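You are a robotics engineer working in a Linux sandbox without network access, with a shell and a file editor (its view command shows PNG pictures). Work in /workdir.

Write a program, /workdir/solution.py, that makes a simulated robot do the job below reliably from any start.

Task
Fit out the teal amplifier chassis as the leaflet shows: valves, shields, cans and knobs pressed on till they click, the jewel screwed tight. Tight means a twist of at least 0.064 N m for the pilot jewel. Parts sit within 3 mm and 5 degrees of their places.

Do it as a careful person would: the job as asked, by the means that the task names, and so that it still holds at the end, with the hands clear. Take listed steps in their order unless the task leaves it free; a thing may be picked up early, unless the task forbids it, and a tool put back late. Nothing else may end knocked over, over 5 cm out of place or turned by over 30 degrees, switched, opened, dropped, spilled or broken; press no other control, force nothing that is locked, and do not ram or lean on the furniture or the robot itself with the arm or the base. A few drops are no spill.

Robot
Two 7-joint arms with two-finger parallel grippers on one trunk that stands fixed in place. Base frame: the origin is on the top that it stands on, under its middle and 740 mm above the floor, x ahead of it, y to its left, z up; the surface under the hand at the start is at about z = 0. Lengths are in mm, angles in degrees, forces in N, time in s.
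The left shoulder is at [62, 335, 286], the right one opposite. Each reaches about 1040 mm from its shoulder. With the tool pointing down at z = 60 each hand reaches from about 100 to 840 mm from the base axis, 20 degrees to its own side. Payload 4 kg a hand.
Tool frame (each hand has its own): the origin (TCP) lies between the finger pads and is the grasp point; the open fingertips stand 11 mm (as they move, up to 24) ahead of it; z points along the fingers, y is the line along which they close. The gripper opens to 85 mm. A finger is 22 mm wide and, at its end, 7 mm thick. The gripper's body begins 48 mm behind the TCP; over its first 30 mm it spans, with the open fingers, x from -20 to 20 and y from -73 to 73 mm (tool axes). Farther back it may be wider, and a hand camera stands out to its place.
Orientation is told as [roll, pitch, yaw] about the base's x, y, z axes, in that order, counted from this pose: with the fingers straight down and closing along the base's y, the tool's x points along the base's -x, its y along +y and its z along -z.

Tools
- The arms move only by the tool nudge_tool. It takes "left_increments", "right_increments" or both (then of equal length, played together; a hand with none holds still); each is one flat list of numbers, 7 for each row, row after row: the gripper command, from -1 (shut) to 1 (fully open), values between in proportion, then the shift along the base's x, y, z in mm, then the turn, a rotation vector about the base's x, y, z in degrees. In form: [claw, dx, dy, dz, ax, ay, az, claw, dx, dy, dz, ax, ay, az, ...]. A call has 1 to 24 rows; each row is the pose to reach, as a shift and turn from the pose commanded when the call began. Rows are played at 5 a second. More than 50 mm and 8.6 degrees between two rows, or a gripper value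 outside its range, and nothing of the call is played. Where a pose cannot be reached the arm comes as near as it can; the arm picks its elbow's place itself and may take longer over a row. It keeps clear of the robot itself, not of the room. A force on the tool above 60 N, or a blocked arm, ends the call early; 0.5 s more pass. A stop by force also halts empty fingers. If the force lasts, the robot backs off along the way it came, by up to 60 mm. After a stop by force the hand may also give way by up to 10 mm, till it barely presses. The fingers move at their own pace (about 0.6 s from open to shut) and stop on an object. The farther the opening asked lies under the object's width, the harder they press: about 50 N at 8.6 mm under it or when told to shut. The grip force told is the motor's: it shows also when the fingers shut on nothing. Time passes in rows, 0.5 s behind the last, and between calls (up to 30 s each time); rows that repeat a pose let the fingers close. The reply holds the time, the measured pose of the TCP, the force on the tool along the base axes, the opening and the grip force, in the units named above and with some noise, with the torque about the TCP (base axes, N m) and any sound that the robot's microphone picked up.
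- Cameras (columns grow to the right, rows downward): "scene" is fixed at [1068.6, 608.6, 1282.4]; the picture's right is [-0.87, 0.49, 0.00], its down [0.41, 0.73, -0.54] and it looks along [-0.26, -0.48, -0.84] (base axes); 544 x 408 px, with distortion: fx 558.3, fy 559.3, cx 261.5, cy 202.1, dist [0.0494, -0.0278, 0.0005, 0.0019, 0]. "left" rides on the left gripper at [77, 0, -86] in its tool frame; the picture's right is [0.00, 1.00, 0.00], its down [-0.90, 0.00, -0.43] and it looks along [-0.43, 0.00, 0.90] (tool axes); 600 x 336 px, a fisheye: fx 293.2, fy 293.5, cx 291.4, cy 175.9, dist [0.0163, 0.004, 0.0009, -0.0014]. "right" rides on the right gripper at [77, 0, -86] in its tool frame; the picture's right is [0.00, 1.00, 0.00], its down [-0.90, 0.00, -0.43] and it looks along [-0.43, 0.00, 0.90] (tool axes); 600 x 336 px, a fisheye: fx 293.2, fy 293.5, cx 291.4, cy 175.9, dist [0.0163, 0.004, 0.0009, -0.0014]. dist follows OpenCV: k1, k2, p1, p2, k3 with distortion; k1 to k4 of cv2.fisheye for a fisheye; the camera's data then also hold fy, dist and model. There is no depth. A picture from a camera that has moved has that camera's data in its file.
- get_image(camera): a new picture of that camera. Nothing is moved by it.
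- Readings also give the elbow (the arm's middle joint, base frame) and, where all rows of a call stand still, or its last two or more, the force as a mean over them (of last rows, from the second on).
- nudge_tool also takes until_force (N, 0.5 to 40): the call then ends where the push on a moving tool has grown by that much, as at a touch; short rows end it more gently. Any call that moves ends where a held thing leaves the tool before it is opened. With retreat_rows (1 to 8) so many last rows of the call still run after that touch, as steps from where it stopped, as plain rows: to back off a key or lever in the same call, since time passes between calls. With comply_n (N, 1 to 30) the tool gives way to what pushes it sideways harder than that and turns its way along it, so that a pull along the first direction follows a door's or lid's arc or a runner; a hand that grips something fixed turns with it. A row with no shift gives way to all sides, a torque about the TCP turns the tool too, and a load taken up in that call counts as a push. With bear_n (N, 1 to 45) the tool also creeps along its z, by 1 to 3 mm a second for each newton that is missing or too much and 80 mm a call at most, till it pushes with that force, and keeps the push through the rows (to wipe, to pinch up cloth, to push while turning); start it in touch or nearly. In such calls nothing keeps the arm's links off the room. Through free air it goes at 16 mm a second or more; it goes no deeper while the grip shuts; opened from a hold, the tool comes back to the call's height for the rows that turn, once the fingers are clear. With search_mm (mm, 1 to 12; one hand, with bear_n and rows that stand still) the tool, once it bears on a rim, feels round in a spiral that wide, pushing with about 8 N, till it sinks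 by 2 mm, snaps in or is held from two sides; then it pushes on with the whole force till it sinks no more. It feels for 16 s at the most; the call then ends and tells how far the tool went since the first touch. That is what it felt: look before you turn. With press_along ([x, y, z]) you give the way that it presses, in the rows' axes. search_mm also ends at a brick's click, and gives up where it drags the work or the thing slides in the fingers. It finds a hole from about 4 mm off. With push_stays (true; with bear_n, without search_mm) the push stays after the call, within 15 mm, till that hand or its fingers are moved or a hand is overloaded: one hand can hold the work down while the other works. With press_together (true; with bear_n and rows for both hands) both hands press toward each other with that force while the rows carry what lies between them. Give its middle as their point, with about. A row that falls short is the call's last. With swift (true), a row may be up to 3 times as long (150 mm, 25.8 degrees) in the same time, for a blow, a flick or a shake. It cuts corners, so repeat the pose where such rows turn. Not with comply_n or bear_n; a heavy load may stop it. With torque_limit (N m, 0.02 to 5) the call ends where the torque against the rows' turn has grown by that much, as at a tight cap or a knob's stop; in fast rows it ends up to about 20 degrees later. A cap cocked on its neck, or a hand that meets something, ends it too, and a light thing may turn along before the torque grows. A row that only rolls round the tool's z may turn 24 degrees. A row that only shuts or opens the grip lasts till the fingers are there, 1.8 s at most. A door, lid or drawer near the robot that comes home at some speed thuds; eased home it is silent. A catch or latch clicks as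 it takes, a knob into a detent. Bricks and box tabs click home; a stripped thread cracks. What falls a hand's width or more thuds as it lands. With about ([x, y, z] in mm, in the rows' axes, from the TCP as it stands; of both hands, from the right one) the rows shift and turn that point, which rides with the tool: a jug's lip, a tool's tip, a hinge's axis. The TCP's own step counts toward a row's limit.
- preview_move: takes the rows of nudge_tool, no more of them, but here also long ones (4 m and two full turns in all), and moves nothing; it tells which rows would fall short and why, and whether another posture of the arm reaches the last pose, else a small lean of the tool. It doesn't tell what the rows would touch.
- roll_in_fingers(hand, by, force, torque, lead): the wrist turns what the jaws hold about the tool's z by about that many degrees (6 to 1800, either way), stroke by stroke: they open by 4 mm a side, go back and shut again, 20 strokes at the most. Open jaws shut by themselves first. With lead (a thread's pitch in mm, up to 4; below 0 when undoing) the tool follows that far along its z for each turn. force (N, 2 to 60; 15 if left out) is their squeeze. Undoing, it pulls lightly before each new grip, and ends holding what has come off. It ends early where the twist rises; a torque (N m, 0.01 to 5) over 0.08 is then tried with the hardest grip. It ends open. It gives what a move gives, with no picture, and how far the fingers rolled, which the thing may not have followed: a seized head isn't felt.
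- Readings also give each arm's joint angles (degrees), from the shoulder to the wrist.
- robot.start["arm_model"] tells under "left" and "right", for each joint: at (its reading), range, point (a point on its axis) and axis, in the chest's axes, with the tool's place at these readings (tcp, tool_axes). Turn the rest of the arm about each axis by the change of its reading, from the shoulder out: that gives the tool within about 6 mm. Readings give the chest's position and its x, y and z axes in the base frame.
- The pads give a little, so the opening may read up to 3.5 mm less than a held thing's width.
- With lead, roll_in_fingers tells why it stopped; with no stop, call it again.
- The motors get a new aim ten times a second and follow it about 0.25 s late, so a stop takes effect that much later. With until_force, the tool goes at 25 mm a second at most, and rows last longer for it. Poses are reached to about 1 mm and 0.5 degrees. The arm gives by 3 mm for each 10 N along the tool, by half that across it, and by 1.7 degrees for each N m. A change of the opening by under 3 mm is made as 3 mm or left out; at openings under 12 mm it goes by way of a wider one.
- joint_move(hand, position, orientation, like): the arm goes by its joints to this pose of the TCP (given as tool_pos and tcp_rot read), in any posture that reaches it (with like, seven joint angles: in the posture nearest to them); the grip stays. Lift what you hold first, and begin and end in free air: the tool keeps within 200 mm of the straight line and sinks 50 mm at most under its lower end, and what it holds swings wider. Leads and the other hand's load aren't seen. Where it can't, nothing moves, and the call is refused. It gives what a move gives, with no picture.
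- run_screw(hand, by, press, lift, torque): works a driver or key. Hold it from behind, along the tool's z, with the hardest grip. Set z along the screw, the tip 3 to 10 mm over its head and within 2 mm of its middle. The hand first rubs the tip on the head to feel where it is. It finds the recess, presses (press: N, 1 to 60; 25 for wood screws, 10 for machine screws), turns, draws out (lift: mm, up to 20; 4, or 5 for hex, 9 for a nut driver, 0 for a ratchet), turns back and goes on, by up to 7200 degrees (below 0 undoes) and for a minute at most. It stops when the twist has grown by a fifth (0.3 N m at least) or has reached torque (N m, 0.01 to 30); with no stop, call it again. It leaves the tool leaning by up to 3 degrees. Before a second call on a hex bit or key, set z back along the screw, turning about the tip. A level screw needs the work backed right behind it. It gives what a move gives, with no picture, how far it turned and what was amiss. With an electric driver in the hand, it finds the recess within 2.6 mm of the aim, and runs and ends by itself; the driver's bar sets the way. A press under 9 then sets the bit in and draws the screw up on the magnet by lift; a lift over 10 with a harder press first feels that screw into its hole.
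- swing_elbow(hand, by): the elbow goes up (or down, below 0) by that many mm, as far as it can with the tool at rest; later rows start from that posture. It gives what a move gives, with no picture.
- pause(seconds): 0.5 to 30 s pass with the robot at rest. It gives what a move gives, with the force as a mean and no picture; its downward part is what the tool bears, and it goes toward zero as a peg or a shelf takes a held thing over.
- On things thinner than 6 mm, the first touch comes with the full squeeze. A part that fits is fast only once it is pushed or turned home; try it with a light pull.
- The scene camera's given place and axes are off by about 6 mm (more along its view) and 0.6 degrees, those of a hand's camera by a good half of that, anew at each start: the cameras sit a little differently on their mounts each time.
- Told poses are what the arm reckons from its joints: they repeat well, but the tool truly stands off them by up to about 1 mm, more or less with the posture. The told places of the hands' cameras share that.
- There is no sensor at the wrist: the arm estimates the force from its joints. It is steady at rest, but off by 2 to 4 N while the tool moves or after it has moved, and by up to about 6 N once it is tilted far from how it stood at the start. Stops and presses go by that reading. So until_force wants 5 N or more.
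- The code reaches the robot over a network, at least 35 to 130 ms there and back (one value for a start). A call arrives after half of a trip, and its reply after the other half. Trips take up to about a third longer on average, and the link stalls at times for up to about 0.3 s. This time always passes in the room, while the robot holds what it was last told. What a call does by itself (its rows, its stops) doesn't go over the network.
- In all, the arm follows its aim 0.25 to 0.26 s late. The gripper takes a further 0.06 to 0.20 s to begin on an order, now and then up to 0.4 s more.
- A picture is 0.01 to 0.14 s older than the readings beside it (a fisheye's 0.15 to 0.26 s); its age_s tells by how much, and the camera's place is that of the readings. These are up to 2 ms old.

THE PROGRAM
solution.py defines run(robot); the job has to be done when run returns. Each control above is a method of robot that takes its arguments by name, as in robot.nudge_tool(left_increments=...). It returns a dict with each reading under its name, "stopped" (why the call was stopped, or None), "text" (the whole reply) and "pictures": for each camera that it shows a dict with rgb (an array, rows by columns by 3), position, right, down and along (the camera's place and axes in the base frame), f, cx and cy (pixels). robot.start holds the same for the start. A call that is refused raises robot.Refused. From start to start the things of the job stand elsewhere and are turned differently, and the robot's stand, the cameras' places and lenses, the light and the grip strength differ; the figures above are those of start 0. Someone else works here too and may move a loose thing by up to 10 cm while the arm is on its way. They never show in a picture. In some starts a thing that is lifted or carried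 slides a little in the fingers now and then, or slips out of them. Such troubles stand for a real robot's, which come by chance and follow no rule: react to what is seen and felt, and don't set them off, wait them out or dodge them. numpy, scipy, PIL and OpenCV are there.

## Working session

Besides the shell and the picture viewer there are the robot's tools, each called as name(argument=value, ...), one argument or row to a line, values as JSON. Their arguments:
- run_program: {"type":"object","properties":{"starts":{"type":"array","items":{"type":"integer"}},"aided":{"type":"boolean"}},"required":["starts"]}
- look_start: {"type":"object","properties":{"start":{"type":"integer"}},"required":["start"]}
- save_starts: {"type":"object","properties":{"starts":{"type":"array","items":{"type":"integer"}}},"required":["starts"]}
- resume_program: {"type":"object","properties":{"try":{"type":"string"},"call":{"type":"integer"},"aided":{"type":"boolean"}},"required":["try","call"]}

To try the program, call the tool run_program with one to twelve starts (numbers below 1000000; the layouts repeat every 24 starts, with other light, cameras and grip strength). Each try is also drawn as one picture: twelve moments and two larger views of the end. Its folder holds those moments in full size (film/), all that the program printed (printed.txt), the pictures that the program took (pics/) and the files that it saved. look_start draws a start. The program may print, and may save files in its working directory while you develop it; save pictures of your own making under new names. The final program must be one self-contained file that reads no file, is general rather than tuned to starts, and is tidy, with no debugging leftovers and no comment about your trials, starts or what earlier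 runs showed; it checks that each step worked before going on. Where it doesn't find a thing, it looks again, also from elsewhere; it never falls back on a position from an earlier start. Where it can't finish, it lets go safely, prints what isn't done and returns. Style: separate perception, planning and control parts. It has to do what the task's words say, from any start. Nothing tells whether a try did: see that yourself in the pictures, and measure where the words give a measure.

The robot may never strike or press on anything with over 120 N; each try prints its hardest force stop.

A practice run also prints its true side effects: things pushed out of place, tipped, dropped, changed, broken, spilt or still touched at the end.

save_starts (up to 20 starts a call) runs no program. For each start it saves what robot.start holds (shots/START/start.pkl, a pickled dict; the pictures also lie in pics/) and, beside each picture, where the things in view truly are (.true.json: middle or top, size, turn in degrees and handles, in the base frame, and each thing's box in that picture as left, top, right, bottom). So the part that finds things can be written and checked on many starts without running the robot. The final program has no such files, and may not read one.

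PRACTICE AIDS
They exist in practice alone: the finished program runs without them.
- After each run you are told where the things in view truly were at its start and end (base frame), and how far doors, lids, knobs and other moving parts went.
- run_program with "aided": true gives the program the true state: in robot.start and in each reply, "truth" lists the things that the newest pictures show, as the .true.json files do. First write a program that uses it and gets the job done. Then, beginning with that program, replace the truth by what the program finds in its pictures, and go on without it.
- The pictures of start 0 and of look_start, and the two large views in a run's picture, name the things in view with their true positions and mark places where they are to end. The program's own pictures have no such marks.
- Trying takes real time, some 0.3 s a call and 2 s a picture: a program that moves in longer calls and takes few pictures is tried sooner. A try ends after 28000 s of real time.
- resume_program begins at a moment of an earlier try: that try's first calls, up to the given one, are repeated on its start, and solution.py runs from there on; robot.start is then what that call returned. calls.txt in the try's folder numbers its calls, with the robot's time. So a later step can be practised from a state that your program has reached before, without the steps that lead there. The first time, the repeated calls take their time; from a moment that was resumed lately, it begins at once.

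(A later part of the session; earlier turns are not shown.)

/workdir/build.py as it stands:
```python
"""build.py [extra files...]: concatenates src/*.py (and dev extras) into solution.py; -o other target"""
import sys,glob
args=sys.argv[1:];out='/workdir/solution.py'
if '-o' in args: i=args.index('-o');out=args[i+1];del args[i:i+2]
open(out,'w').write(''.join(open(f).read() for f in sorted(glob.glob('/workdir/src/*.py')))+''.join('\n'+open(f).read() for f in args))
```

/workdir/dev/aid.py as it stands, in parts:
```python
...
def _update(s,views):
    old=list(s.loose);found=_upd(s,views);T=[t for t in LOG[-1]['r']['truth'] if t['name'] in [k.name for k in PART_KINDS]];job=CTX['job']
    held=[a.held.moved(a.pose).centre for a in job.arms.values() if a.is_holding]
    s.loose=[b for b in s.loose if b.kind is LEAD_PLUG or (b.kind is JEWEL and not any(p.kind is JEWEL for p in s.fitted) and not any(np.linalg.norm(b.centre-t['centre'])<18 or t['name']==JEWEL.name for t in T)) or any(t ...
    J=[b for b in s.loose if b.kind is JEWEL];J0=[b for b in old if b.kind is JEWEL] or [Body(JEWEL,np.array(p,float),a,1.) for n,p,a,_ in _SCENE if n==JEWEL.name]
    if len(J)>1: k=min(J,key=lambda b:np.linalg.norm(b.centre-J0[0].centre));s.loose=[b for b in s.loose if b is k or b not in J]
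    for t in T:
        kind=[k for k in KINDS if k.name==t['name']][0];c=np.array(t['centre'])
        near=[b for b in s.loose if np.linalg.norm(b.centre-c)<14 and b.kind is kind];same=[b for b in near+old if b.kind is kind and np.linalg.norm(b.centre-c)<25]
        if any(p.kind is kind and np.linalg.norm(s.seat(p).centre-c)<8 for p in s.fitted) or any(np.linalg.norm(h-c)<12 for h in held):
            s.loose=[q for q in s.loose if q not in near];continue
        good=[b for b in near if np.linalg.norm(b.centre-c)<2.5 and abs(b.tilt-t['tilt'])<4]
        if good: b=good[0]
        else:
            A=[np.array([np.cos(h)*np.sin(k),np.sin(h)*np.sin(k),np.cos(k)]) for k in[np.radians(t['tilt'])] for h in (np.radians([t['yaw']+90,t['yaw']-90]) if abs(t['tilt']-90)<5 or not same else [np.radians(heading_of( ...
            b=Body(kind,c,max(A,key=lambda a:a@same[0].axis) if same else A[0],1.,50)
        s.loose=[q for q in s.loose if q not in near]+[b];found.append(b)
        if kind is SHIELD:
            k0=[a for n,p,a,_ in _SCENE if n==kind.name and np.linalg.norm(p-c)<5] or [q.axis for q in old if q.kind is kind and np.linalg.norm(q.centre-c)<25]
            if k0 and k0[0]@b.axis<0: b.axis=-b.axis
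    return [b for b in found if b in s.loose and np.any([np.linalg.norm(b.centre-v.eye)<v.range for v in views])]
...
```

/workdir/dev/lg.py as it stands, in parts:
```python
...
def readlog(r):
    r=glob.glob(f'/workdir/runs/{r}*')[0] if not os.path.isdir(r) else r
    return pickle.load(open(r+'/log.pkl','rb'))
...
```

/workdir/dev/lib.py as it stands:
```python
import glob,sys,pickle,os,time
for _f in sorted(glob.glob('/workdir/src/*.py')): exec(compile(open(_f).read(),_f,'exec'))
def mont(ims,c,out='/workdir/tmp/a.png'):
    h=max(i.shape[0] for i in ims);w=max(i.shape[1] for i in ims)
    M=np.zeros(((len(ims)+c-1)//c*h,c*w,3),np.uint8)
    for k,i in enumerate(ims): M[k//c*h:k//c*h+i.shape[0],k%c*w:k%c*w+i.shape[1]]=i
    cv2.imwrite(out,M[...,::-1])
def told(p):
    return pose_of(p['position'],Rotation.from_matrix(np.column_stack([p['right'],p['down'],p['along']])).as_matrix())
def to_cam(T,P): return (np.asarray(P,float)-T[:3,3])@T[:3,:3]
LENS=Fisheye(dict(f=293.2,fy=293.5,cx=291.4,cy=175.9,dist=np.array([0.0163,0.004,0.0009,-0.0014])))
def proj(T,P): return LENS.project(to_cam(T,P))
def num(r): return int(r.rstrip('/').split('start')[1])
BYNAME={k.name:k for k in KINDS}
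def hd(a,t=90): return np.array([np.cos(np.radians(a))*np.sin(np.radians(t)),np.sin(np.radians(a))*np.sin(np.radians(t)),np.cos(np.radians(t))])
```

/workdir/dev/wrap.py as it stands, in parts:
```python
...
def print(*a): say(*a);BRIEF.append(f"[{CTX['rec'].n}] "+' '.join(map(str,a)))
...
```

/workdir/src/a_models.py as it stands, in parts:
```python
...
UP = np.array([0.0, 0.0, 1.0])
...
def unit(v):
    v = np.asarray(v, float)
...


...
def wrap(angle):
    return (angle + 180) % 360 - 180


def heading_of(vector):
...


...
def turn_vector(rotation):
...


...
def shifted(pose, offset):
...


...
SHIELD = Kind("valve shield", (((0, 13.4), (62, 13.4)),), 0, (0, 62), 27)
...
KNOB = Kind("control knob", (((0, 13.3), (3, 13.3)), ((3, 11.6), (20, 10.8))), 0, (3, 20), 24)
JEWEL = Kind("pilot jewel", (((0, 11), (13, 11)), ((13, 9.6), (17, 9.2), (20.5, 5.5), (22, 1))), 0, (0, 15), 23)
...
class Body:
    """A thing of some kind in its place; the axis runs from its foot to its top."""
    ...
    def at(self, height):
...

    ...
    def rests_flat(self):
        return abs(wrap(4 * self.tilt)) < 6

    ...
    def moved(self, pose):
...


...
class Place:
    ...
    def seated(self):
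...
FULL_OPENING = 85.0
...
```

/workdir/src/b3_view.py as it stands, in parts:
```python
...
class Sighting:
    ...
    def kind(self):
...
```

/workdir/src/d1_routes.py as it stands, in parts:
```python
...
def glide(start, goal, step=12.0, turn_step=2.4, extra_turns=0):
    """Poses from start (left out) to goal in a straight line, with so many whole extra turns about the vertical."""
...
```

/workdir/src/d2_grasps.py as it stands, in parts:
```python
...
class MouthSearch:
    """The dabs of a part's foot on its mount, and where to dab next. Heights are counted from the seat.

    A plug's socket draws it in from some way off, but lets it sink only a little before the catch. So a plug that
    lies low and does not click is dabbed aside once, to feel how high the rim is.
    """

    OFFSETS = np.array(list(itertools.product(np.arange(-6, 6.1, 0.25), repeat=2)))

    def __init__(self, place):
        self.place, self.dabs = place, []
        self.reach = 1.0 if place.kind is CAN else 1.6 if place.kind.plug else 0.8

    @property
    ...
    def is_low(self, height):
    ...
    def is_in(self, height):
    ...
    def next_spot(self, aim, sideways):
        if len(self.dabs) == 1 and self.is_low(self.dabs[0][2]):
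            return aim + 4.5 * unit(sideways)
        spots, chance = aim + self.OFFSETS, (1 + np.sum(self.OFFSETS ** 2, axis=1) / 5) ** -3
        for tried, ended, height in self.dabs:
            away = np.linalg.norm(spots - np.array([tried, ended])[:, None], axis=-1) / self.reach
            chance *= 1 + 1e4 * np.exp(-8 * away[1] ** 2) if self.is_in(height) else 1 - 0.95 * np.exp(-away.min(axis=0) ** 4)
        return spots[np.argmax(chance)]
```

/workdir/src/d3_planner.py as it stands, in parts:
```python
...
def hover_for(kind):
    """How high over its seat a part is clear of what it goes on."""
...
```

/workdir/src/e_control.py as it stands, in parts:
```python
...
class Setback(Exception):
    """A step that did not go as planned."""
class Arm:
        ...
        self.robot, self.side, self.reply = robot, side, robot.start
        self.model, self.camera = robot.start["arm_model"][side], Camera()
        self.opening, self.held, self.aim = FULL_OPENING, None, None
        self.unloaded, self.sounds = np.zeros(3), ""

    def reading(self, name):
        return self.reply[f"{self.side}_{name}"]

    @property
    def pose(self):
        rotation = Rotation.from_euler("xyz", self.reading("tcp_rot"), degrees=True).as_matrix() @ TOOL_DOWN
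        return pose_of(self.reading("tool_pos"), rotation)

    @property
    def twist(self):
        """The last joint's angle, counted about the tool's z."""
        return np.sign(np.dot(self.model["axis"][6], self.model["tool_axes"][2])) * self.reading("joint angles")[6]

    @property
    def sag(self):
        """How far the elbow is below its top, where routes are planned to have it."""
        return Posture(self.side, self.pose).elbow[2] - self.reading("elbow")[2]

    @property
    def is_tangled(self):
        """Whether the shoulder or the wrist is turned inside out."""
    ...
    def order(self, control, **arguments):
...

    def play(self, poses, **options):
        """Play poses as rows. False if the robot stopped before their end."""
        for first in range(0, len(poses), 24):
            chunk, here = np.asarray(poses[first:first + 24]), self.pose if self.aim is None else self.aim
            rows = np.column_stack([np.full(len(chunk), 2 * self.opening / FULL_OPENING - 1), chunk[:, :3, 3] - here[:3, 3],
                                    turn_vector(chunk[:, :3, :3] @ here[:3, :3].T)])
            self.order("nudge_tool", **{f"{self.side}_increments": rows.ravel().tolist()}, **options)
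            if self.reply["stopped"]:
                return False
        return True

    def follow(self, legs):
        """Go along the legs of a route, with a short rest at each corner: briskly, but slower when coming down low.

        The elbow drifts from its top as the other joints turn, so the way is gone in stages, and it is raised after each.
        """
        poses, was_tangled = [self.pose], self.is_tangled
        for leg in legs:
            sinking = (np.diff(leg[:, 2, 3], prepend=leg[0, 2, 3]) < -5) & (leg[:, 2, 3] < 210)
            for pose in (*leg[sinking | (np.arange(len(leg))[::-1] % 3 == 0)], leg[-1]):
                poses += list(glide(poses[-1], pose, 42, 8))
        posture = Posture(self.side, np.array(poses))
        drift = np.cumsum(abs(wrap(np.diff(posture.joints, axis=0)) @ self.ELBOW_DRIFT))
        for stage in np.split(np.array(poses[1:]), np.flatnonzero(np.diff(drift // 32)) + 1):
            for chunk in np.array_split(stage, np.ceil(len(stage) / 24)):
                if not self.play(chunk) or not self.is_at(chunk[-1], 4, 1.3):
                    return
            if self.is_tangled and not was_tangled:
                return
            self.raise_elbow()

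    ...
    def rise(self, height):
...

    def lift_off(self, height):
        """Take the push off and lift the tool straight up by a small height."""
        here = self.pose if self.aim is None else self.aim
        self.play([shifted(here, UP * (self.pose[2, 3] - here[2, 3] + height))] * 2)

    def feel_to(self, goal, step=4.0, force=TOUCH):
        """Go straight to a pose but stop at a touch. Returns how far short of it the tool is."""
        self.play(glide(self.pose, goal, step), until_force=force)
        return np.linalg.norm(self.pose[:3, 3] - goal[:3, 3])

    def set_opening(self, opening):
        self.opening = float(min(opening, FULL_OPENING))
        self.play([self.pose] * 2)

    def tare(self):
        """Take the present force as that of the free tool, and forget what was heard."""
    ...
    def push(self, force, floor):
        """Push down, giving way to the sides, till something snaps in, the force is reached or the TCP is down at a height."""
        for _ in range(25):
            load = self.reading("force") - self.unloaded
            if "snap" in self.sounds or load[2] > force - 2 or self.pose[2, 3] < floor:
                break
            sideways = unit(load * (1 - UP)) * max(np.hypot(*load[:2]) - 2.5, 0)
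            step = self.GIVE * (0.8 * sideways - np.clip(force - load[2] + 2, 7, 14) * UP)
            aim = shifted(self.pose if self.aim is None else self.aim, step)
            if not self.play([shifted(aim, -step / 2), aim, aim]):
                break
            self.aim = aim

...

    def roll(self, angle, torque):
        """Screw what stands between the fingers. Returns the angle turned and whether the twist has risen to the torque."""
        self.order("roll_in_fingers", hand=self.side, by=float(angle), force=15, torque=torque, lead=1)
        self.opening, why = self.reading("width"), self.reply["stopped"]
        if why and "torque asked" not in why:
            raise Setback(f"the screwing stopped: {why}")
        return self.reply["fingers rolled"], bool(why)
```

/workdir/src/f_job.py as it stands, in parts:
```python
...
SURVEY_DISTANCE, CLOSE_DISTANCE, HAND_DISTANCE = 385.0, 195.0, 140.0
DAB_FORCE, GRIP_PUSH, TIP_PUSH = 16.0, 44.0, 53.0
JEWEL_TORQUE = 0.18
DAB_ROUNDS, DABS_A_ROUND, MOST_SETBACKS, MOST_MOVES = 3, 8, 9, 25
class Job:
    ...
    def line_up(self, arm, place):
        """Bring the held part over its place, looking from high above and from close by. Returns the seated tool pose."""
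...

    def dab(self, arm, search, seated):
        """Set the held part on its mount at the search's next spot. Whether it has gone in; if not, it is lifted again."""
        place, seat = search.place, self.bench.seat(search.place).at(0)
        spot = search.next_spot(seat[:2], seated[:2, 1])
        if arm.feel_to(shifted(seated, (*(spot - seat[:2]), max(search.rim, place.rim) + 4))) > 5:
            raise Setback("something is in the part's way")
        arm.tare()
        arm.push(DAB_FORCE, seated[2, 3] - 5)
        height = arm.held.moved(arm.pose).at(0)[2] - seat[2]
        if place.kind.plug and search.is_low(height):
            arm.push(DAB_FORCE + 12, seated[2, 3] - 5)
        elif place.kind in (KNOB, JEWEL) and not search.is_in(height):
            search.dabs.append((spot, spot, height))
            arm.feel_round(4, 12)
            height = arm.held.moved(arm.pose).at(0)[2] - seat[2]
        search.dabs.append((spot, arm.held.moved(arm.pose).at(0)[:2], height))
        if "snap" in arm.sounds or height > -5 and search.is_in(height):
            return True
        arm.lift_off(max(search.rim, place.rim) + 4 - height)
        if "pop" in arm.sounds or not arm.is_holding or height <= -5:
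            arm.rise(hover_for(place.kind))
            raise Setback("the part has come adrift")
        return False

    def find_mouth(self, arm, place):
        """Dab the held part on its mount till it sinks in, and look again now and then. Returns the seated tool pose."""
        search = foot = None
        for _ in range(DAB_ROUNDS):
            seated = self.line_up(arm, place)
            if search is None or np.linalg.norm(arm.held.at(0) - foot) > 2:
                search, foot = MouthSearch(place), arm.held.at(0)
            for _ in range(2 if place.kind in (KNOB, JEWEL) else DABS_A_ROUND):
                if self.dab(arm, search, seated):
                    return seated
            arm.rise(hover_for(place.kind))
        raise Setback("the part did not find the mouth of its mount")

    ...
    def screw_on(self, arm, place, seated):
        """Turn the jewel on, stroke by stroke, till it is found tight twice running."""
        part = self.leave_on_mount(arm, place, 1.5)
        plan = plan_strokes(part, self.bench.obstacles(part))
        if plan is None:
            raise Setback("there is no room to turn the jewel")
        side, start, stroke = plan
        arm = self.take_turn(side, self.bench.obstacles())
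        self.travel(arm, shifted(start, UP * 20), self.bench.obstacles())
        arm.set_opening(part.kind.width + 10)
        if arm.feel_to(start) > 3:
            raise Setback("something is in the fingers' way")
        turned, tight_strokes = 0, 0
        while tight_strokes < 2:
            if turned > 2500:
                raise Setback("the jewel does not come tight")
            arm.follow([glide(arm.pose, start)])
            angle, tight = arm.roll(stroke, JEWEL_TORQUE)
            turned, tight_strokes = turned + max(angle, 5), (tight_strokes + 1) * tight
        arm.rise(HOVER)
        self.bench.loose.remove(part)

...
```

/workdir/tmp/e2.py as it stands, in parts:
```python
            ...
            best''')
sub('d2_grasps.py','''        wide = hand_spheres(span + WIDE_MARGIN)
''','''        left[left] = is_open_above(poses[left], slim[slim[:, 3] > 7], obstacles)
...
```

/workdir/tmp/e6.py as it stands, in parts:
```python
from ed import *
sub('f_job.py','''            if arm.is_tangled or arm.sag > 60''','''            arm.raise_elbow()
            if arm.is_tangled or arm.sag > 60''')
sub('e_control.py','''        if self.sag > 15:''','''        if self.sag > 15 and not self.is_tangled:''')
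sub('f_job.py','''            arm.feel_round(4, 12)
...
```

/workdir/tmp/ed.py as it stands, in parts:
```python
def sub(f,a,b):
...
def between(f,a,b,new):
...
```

```bash
cd /workdir/dev && cat > ../tmp/fl.py <<'EOF'
import sys;sys.path.insert(0,'/workdir/dev')
from lg import *
import collections
R=collections.defaultdict(list)
for r in sorted(glob.glob(f'/workdir/runs/027*')):
    D=readlog(r);L=D['log'];F0=None;prev=None
    for e in L:
        s=e['side']
        if 'pic' in e:
            if 'line_up' in e['stack'] and e['held']: F0=np.array(prev['r'][s+'_force']);kind=e['held'][0];k=0
            continue
        if e['stack'].endswith('dab') and 'until_force' in e['k'] and not e['r']['stopped']:
            d=np.array(e['r'][s+'_force'])-F0;R[kind==SHIELD.name,min(k,1)].append(d);k+=1
        prev=e
for k,v in sorted(R.items()):
    v=np.array(v);l=np.hypot(v[:,0],v[:,1]);print(k,len(v),'lat',np.percentile(l,[25,50,75,90,100]).round(1),'z',np.percentile(v[:,2],[0,10,50,90,100]).round(1))
EOF
python3 ../tmp/fl.py; grep -h -A5 "PICK.*shield.*SEAT" ../runs/027*/trace.txt | grep pushes | cut -c1-200
```

```text
(False, 0) 119 lat [0.6 1.  1.5 2.  3.7] z [-4.  -1.3  0.1  1.1  4.2]
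(False, 1) 54 lat [0.7 1.1 1.5 2.2 5. ] z [-2.  -1.5 -0.1  0.9  3.2]
(True, 0) 28 lat [0.9 1.4 2.  2.8 3.5] z [-2.4 -1.2  0.1  1.2  2. ]
(True, 1) 67 lat [ 1.   1.8  2.7  6.6 11.2] z [-4.2 -1.8 -0.7  0.6  1.8]
[497 t957]   pushes 6 [124.8,1.4,65.0]@15/5 [124.1,2.9,64.9]@15/5 [124.5,1.7,64.8]@15/4 [125.1,1.8,64.7]@15/5 [123.5,2.1,56.9]@2/3S [123.5,2.1,56.9]@2/3S
[575 t1098]   pushes 6 [62.6,2.3,64.1]@14/5 [61.9,2.9,63.9]@15/5 [62.5,2.0,63.7]@15/3 [63.4,1.3,63.9]@16/4 [62.3,1.4,57.1]@14/3 [61.8,1.1,56.0]@23/7S
[637 t1230]   pushes 2 [1.5,2.0,58.1]@16/4 [1.5,2.8,54.4]@17/6S
[381 t773]   pushes 7 [-0.7,2.4,65.0]@14/3 [0.7,3.4,64.9]@14/4 [-0.1,1.5,65.5]@17/5 [-0.9,1.7,65.7]@15/6 [-1.0,2.6,65.4]@15/3 [0.2,2.6,58.4]@16/2 [0.8,2.3,57.2]@26/5S
[435 t881]   pushes 3 [61.3,3.2,64.7]@16/3 [62.7,2.9,58.0]@17/2 [63.3,3.7,54.8]@30/6S
[503 t1034]   pushes 3 [124.1,1.7,64.8]@15/3 [123.0,2.3,58.3]@18/4 [123.4,2.6,57.4]@33/5S
[414 t814]   pushes 3 [-0.7,4.0,63.2]@16/3 [-0.4,1.8,57.0]@17/3 [-0.9,3.7,51.1]@31/4
[425 t834]   pushes 1 143.5@33/9S
[493 t971]   pushes 3 [61.6,3.6,64.4]@15/3 [61.4,2.7,57.6]@16/4 [61.9,1.9,56.8]@27/6S
[586 t1136]   pushes 5 [123.7,2.8,63.2]@16/3 [121.9,2.2,63.4]@16/6 [122.4,2.3,63.5]@15/2 [123.6,2.2,56.7]@16/2 [123.9,2.6,49.9]@33/7S
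[460 t967]   pushes 2 [-0.7,3.1,57.2]@15/3 [-0.1,3.1,56.3]@20/6S
[493 t1036]   pushes 2 [63.0,3.2,57.5]@14/4S [63.0,3.2,57.5]@14/4S
[896 t1830]   pushes 2 [123.9,1.6,56.1]@14/6 [124.5,2.0,55.2]@26/6S
[540 t1148]   pushes 2 [125.6,2.7,58.3]@14/6 [125.1,2.9,57.3]@22/8S
[652 t1353]   pushes 8 [62.0,3.1,65.0]@14/3 [61.9,2.9,65.1]@16/5 [62.2,2.1,64.9]@14/6 [61.8,2.1,64.9]@17/5 [61.9,1.8,64.8]@17/6 [61.9,1.3,64.9]@15/6 [61.6,0.8,64.7]@16/6 [61.3,0.2,64.7]@16/5
[700 t1444]   pushes 2 [-0.4,2.5,57.9]@16/6 [-0.7,1.6,57.0]@20/7S
[788 t1596]   pushes 8 [63.1,2.2,66.0]@15/6 [61.4,2.0,65.4]@16/5 [63.2,1.8,65.3]@14/5 [63.2,1.8,65.2]@16/5 [62.5,4.0,65.2]@16/5 [61.5,2.1,65.3]@16/6 [63.6,3.6,58.7]@16/4 [63.5,3.7,57.4]@24/7S
[461 t915]   pushes 2 [-0.8,3.7,57.2]@14/4 [-0.4,3.9,52.5]@26/5S
[595 t1207]   pushes 2 [61.8,3.7,59.4]@14/2 [62.0,4.6,56.9]@23/7S
[653 t1314]   pushes 3 [124.2,3.4,63.5]@15/5 [124.3,2.2,56.4]@17/6 [123.9,3.3,49.4]@31/5S
[463 t924]   pushes 6 [126.6,2.1,64.7]@16/3 [125.2,3.2,64.9]@15/3 [128.6,0.4,64.4]@16/2 [129.7,1.9,63.7]@14/1 [125.9,1.4,57.5]@15/4 [128.1,1.4,54.3]@28/8S
[526 t1045]   pushes 3 [63.5,2.5,65.3]@15/4 [62.8,1.8,58.9]@17/6 [62.6,1.9,57.8]@20/6S
[457 t868]   pushes 3 [127.1,1.7,63.3]@16/1 [124.6,1.4,56.9]@15/5 [126.2,1.8,54.5]@32/7S
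[525 t983]   pushes 5 [62.6,3.7,65.0]@15/3 [61.7,4.0,64.6]@16/4 [63.7,3.8,64.7]@16/4 [62.3,1.8,58.2]@15/5 [62.3,2.1,56.7]@26/9S
[590 t1076]   pushes 6 [0.4,3.8,62.6]@15/2 [-2.0,2.3,63.6]@16/5 [-2.4,1.5,63.6]@15/4 [0.2,3.3,61.7]@15/2 [0.1,2.3,55.9]@17/6 [-0.2,2.2,51.3]@32/7S
[663 t1392]   pushes 6 [0.1,1.6,64.4]@15/4 [0.2,2.3,64.6]@16/2 [-0.7,2.4,64.5]@14/4 [0.5,2.1,64.7]@15/4 [0.2,0.6,57.6]@17/2 [-0.1,0.6,56.7]@22/4S
[745 t1556]   pushes 4 [63.0,2.4,65.6]@16/4 [62.1,2.6,65.5]@16/5 [62.6,0.8,58.4]@16/2 [62.0,0.8,57.7]@22/6S
[839 t1711]   pushes 8 [122.4,1.4,65.7]@18/5 [124.2,2.5,65.9]@16/3 [123.5,1.7,65.8]@17/4 [124.6,1.0,65.9]@16/4 [123.2,2.0,65.3]@16/4 [124.6,2.4,65.9]@18/5 [123.3,1.8,65.6]@16/3 [123.1,2.4,65.7]@17/4
```

```bash
cd /workdir/tmp && cat > e1.py <<'EOF'
from ed import *
between('e_control.py','    def play(self, poses, **options):','    def follow(self','''    def play(self, poses, keep_aim=False, **options):
        """Play poses as rows. False if the robot stopped before their end."""
        for first in range(0, len(poses), 24):
            chunk, here = np.asarray(poses[first:first + 24]), self.commanded
            rows = np.column_stack([np.full(len(chunk), 2 * self.opening / FULL_OPENING - 1), chunk[:, :3, 3] - here[:3, 3],
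                                    turn_vector(chunk[:, :3, :3] @ here[:3, :3].T)])
            self.order("nudge_tool", **{f"{self.side}_increments": rows.ravel().tolist()}, **options)
            if self.reply["stopped"]:
                return False
            self.aim = chunk[-1] if keep_aim else None
        return True

''')
sub('e_control.py','''    @property
    def twist(self):''','''    @property
    def commanded(self):
        return self.pose if self.aim is None else self.aim

    @property
    def load(self):
        return self.reading("force") - self.unloaded

    @property
    def twist(self):''')
between('e_control.py','    def lift_off(self','    def set_opening','''    def lift_off(self, height):
        """Take the push off and lift the tool straight up by a small height."""
        self.play([shifted(self.commanded, UP * (self.pose[2, 3] - self.commanded[2, 3] + height))] * 2, keep_aim=True)

    def feel_to(self, goal, step=4.0, **options):
        """Go straight to a pose but stop at a touch. Returns how far short of it the tool is."""
        self.play(glide(self.commanded, goal, step), until_force=self.TOUCH, **options)
        return np.linalg.norm(self.pose[:3, 3] - goal[:3, 3])

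''')
between('e_control.py','            load = self.reading("force") - self.unloaded\n','    def roll(','''            load = self.load
            if "snap" in self.sounds or load[2] > force - 2 or self.pose[2, 3] < floor:
                break
            sideways = unit(load * (1 - UP)) * max(np.hypot(*load[:2]) - 2.5, 0)
            step = self.GIVE * (0.8 * sideways - np.clip(force - load[2] + 2, 7, 14) * UP)
            if not self.play([shifted(self.commanded, step * share) for share in (0.5, 1, 1)], keep_aim=True):
                break

    def feel_round(self, radius, force):
        """Rub the held part on what it touches, in a spiral, till it sinks in."""
        self.play([self.commanded] * 5, bear_n=force, search_mm=radius, press_along=[0, 0, -1])

''')
between('f_job.py','    def dab(self','    def find_mouth','''    def dab(self, arm, search, seated):
        """Set the held part on its mount at the search's next spot. Whether it has gone in; if not, it is lifted again."""
        place, seat = search.place, self.bench.seat(search.place).at(0)
        spot = search.next_spot(seat[:2], seated[:2, 1])
        if arm.feel_to(shifted(seated, (*(spot - seat[:2]), max(search.rim, place.rim) + 4)), keep_aim=True) > 5:
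            raise Setback("something is in the part's way")
        if place.kind is SHIELD and np.hypot(*arm.load[:2]) > VALVE_NUDGE:
            search.nudges.append((spot, unit(arm.load[:2])))
            return False
        arm.push(LIGHT_DAB if place.kind in (KNOB, JEWEL) else DAB_FORCE, seated[2, 3] - 5)
        height = arm.foot[2] - seat[2]
        if place.kind.plug and search.is_low(height):
            arm.push(DAB_FORCE + 12, seated[2, 3] - 5)
        elif place.kind in (KNOB, JEWEL) and not search.is_in(height):
            search.dabs.append((spot, spot, height))
            arm.feel_round(4, LIGHT_DAB)
            height = arm.foot[2] - seat[2]
        search.dabs.append((spot, arm.foot[:2], height))
        if "snap" in arm.sounds or height > -5 and search.is_in(height):
            return True
        arm.lift_off(max(search.rim, place.rim) + 4 - height)
        if "pop" in arm.sounds or not arm.is_holding or height <= -5:
            arm.rise(hover_for(place.kind))
            raise Setback("the part has come adrift")
        return False

''')
sub('e_control.py','''    @property
    def is_holding(self):''','''    @property
    def foot(self):
        return self.held.moved(self.pose).at(0)

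    @property
    def is_holding(self):''')
sub('f_job.py','''            seated = self.line_up(arm, place)
''','''            seated = self.line_up(arm, place)
            arm.tare()
''')
sub('f_job.py','DAB_FORCE, GRIP_PUSH, TIP_PUSH = 16.0, 44.0, 53.0','VALVE_NUDGE, LIGHT_DAB, DAB_FORCE, GRIP_PUSH, TIP_PUSH = 4.0, 11.0, 16.0, 44.0, 53.0')
sub('f_job.py','JEWEL_TORQUE = 0.18','JEWEL_TORQUE, JEWEL_THREAD = 0.18, 900.0')
sub('f_job.py','''till it is found tight twice running."""''','''till it is found tight twice running, or more often if that is early."""''')
sub('f_job.py','while tight_strokes < 2:','while tight_strokes < (2 if turned > JEWEL_THREAD else 4):')
sub('d2_grasps.py','self.place, self.dabs = place, []','self.place, self.dabs, self.nudges = place, [], []')
sub('d2_grasps.py','''is dabbed aside once, to feel how high the rim is.
''','''is dabbed aside once, to feel how high the rim is. A shield that is far off is nudged
    toward the mouth by the valve inside it.
''')
sub('d2_grasps.py','''        return spots[np.argmax(chance)]''','''        for tried, direction in self.nudges:
            chance *= np.where((spots - tried) @ direction > 1, 1, 0.05)
        return spots[np.argmax(chance)]''')
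sub('a_models.py','''        return abs(wrap(4 * self.tilt)) < 6''','''        return self.tilt < 1.5 or abs(self.tilt - 90) < 1.5 and self.kind.length > 2 * self.kind.radius''')
sub('/workdir/dev/aid.py','''for h in (np.radians([t['yaw']+90,t['yaw']-90]) if abs(t['tilt']-90)<5 or not same else [np.radians(heading_of(same[0].axis))])]''',
'''for h in (np.radians(t['yaw']+np.array([90,-90,0,180])) if abs(t['tilt']-90)<5 or not same else [np.radians(heading_of(same[0].axis))])]
            same=[Body(kind,np.array(p,float),a) for n,p,a,_ in _SCENE if n==kind.name and np.linalg.norm(p-c)<5] or same''')
EOF
python3 e1.py; cd ..; sed -n 1,101p src/d1_routes.py; cat tmp/mock.py | head -60; tail -1 nets/n6.log
```

```text
def split_turn(rotation):
    """A tool's orientation as a lean from straight down (a rotation vector) after a turn about the vertical."""
    z = rotation[:, 2]
    lean = unit(np.cross(-UP, z)) * angle_between(-UP, z)
    level = Rotation.from_rotvec(-lean, degrees=True).as_matrix() @ rotation @ TOOL_DOWN
    return lean, heading_of(level[:, 0])


def glide(start, goal, step=12.0, turn_step=2.4, extra_turns=0):
    """Poses from start (left out) to goal in a straight line, with so many whole extra turns about the vertical."""
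    (lean_a, yaw_a), (lean_b, yaw_b) = split_turn(start[:3, :3]), split_turn(goal[:3, :3])
    yaw = wrap(yaw_b - yaw_a) + 360 * extra_turns
    shift = goal[:3, 3] - start[:3, 3]
    count = int(np.ceil(max(np.linalg.norm(shift) / step, np.hypot(yaw, 1.15 * np.linalg.norm(lean_b - lean_a)) / turn_step, 1)))
    share = np.arange(1, count + 1) / count
    leans = Rotation.from_rotvec(lean_a + share[:, None] * (lean_b - lean_a), degrees=True).as_matrix()
    return pose_of(start[:3, 3] + share[:, None] * shift, leans @ turn(UP, yaw_a + share * yaw) @ TOOL_DOWN)


def within_reach(side, poses, reach=LONGEST_REACH):
    """The poses, drawn level toward the shoulder till the wrist is within some reach of it."""
    span = Posture(side, poses).wrist - SHOULDERS[side]
    level = span * (1 - UP)
    excess = np.linalg.norm(level, axis=-1) - np.sqrt(np.maximum(reach ** 2 - span[..., 2] ** 2, 0))
    return shifted(poses, -unit(level) * np.maximum(excess, 0)[..., None])


def twists_along(side, poses, twist):
    """The last joint's angle along a path that begins with it at `twist`."""
    return twist + np.cumsum(wrap(np.diff(Posture(side, poses).twist, prepend=twist)))


def legs_through(side, corners, twist):
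    """Glides from corner to corner that turn the way round that the last joint allows, and that joint's angles."""
    legs, twists = [], [twist]
    for start, goal in itertools.pairwise(corners):
        turns = round(twists_along(side, glide(start, goal), twists[-1])[-1] / 360)
        legs.append(within_reach(side, glide(start, goal, extra_turns=turns)))
        twists.extend(twists_along(side, legs[-1], twists[-1]))
    return legs, np.array(twists)


def plan_route(side, start, goal, twist, spheres, obstacles):
    """Legs of a free way from start to goal, as low as may be: up, across and down. None if there is none.

    Where the straight way across strains the arm, the route passes a point halfway with the tool upright.
    """
    ends = np.array([start, goal])
    needed = arm_gap(side, ends, spheres, obstacles) - 0.5
    enough_ease, routes = min(Posture(side, ends).ease.min(), 0) - 2, []
    for detour, rise in itertools.product((False, True), (0, 25, 50, 80, 120, 170, 230, 300)):
        corners = list(shifted(ends, UP * np.maximum(ends[:, 2, 3].min() + rise - ends[:, 2, 3], 0)[:, None]))
        if detour:
            across = np.concatenate(legs_through(side, corners, twist)[0])
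            middle = across[len(across) // 2]
            corners.insert(1, within_reach(side, pose_of(middle[:3, 3], turn(UP, split_turn(middle[:3, :3])[1]) @ TOOL_DOWN), 640))
        legs, twists = legs_through(side, [start, *corners, goal], twist)
        path = np.concatenate(legs)
        away = np.linalg.norm(path[:, None, :3, 3] - ends[:, :3, 3], axis=-1)
        gaps, wanted = arm_gap(side, path, spheres, obstacles), np.minimum((needed + np.maximum(away - 40, 0) / 8).min(axis=1), 12)
        if np.all(gaps >= np.minimum(wanted, wanted / 3)):
            ease = min(Posture(side, path).ease.min(), 172 - abs(twists[1:]).max(), enough_ease)
            routes.append((ease + min((gaps - wanted).min(), 0), legs))
            if routes[-1][0] >= enough_ease:
                break
    return max(routes, key=lambda route: route[0])[1] if routes else None


def camera_aimed(target, direction, distance, yaw):
    """The tool pose whose camera sees the target from a direction, at the middle of the picture's free part."""
    rotation = turn(UP, yaw) @ TOOL_DOWN
    sight = rotation @ CAMERA_IN_TOOL[:3, :3] @ unit([0, -0.12, 1])
    lean = unit(np.cross(sight, -direction)) * angle_between(sight, -direction)[..., None]
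    rotation = Rotation.from_rotvec(lean, degrees=True).as_matrix() @ rotation
    return pose_of(target + np.asarray(distance)[..., None] * direction - rotation @ CAMERA_IN_TOOL[:3, 3], rotation)


def plan_look(side, start, target, wanted, distance, spheres, obstacles, used=()):
    """A tool pose near `start` that shows the target from about the wanted direction, and not from a used one.

    Returns the pose, the direction and the camera's distance, or None.
    """
    azimuth, slant, yaw, stretch = np.array(list(itertools.product(range(0, 360, 20), (8, 22, 36, 48), range(0, 360, 30), (1, 1.25)))).T
    directions = turn(UP, azimuth) @ turn([0, 1, 0], slant) @ UP
    poses = camera_aimed(target, directions, distance * stretch, yaw)
    turning = np.linalg.norm(turn_vector(poses[:, :3, :3] @ start[:3, :3].T), axis=1)
    cost = angle_between(directions, wanted) + turning / 10 + 60 * (stretch - 1) + angle_between(poses[:, :3, 2], -UP) / 8
    for direction in used:
        cost += 3 * np.maximum(32 - angle_between(directions, direction), 0)
    order = np.argsort(cost)
    order = order[Posture(side, poses[order]).ease > 5]
    for batch in np.array_split(order, 8):
        ends = np.linspace(0.15, 0.9, 12)[:, None] * distance * directions[batch, None]
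        free = (arm_gap(side, poses[batch], spheres, obstacles) > 13) & (obstacles.distances(target + ends, 0).min(axis=1) > -8)
        free[free] = is_open_above(poses[batch[free]], spheres, obstacles)
        if free.any():
            best = batch[np.argmax(free)]
            return poses[best], directions[best], distance * stretch[best]
    return None
from t3 import *
class Fake:
    class Refused(Exception): pass
    def __init__(s):
        s.T={k:pose_of((480,y,310),turn(UP,180)@TOOL_DOWN) for k,y in(('left',560),('right',-560))};s.w={k:85. for k in s.T};s.floor=-99;s.grip=0;s.rolled=0;s.n=0;s.click=99
        s.start=s.rep();s.start['arm_model']={k:dict(axis=[[0,0,1]]*7,tool_axes=np.eye(3)) for k in s.T}
    def rep(s):
        r=dict(stopped=None,text='');s.n+=1
        for k,T in s.T.items():
            F=max(s.floor-T[2,3],0)*2;T=shifted(T,UP*F/2);P=Posture(k,T)
            if F>s.click: r['text']='heard: snap'
            r.update({k+'_tool_pos':T[:3,3],k+'_tcp_rot':Rotation.from_matrix(T[:3,:3]@TOOL_DOWN).as_euler('xyz',degrees=True),k+'_force':[0,0,F],k+'_width':max(s.w[k],s.grip),k+'_joint angles':[0]*6+[float(P.twist)],k+'_elbow':P.elbow})
        return r
    def nudge_tool(s,**k):
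        for side in s.T:
            if side+'_increments' in k:
                row=k[side+'_increments'][-7:];T=s.T[side];s.T[side]=pose_of(T[:3,3]+row[1:4],Rotation.from_rotvec(row[4:],degrees=True).as_matrix()@T[:3,:3]);s.w[side]=(row[0]+1)*42.5
        return s.rep()
    def roll_in_fingers(s,**k):
        s.rolled+=k['by'];r=s.rep();r['fingers rolled']=k['by'];r['stopped']='torque asked' if s.rolled>1000 else None;return r
for n in (0,2,16):
  for place in (LEAFLET_STEPS[3][0],LEAFLET_STEPS[4][0],LEAFLET_STEPS[4][1]):
    R=Fake();J=Job(R);b=bench_of(n);J.bench=b;J.planner=Planner(b);b.fitted=[p for st in LEAFLET_STEPS[:3] for p in st]+([] if place.kind is CAN else list(LEAFLET_STEPS[3]))
    b.loose=[q for q in b.loose if q.kind is LEAD_PLUG];part=standing(place.kind,apply(b.board,[(0,250,12)])[0]);b.loose.append(part)
    m=J.planner.next_move(place,0,[]);arm=J.arms[m.side];R.T[m.side]=shifted(m.grasp,UP*100);R.grip=place.kind.width;arm.reply=R.rep();arm.opening=0;arm.held=centred_in_hand(part,m.grasp);b.loose.remove(part)
    J.line_up=lambda a,p:(J.travel(a,J.hold_over(a,b.seat(p),22),b.obstacles()),tool_for(a.held,b.seat(p),a.pose))[1]
    se=J.line_up(arm,place);R.floor=se[2,3]+place.rim
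    try: J.find_mouth(arm,place)
    except Setback as e: print(n,place.kind.name,'rim:',e,R.n)
    R.floor=se[2,3]+2
    try:
        if place.kind is not CAN: se=J.find_mouth(arm,place)
        R.floor=-99 if place.kind is JEWEL else R.floor
        (J.screw_on if place.kind is JEWEL else J.press_on)(arm,place,se);print('  ok',R.n,R.rolled)
    except Setback as e: print('  ',e,R.n)
    R.floor=-99;arm.held=centred_in_hand(part,m.grasp);R.w[arm.side]=0;arm.reply=R.rep();J.check_held=lambda a:None;J.free_hand(arm);print('  freed',b.loose[-1].centre.round())
s=MouthSearch(LEAFLET_STEPS[2][0])
for i in range(12): p=s.next_spot(np.zeros(2),np.array([1,0]));s.dabs.append((p,p,8));print(p,end='')
4250 1563 ce 0.8411 off 7.78 axis 0.432
```

```bash
cd /workdir/tmp && python3 mock.py 2>&1 | tail -32; cd .. && python3 build.py dev/wrap.py dev/aid.py && ls -la solution.py; cat dev/tr.sh; ls nets
```

```text
0 capacitor can rim: the part did not find the mouth of its mount 129
   the part did not click 153
  freed [444. -11.  89.]
0 pilot jewel rim: the part did not find the mouth of its mount 39
  ok 78 1170.0
  freed [ 730. -510.    7.]
0 control knob rim: the part did not find the mouth of its mount 39
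   the part did not click 61
  freed [545. -46.  72.]
2 capacitor can rim: the part did not find the mouth of its mount 130
   the part did not click 153
  freed [735. 240.  36.]
2 pilot jewel rim: the part did not find the mouth of its mount 39
  ok 139 1032.0
  freed [ 830. -410.    7.]
2 control knob rim: the part did not find the mouth of its mount 39
   the part did not click 60
  freed [690. 240.  16.]
16 capacitor can rim: the part did not find the mouth of its mount 130
   the part did not click 152
  freed [675. 225.  36.]
16 pilot jewel rim: the part did not find the mouth of its mount 39
  ok 88 1080.0
  freed [ 830. -410.    7.]
16 control knob rim: the part did not find the mouth of its mount 39
   the part did not click 59
  freed [690. 225.  16.]
[0. 0.][-1.  0.][1. 0.][ 0. -1.][0. 1.][-1. -1.][-1.  1.][ 1. -1.][1. 1.][-2.  -0.2][-0.2 -2. ][-0.2  2. ]-rw-r--r-- 1 agent agent 216739 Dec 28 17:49 solution.py
#!/bin/bash
export MALLOC_MMAP_THRESHOLD_=1000000000 MALLOC_TRIM_THRESHOLD_=1000000000 MALLOC_ARENA_MAX=1
cd /workdir; exec nice -n 10 python3 dev/train.py "$@" > "${1%.pkl}.log" 2>&1
n1.pkl
n2.log
n2.pkl
n2b.pkl
n3.log
n3.pkl
n3b.pkl
n4.log
n4.pkl
n4a.pkl
n5.log
n5.pkl
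n6.log
n6.pkl
```

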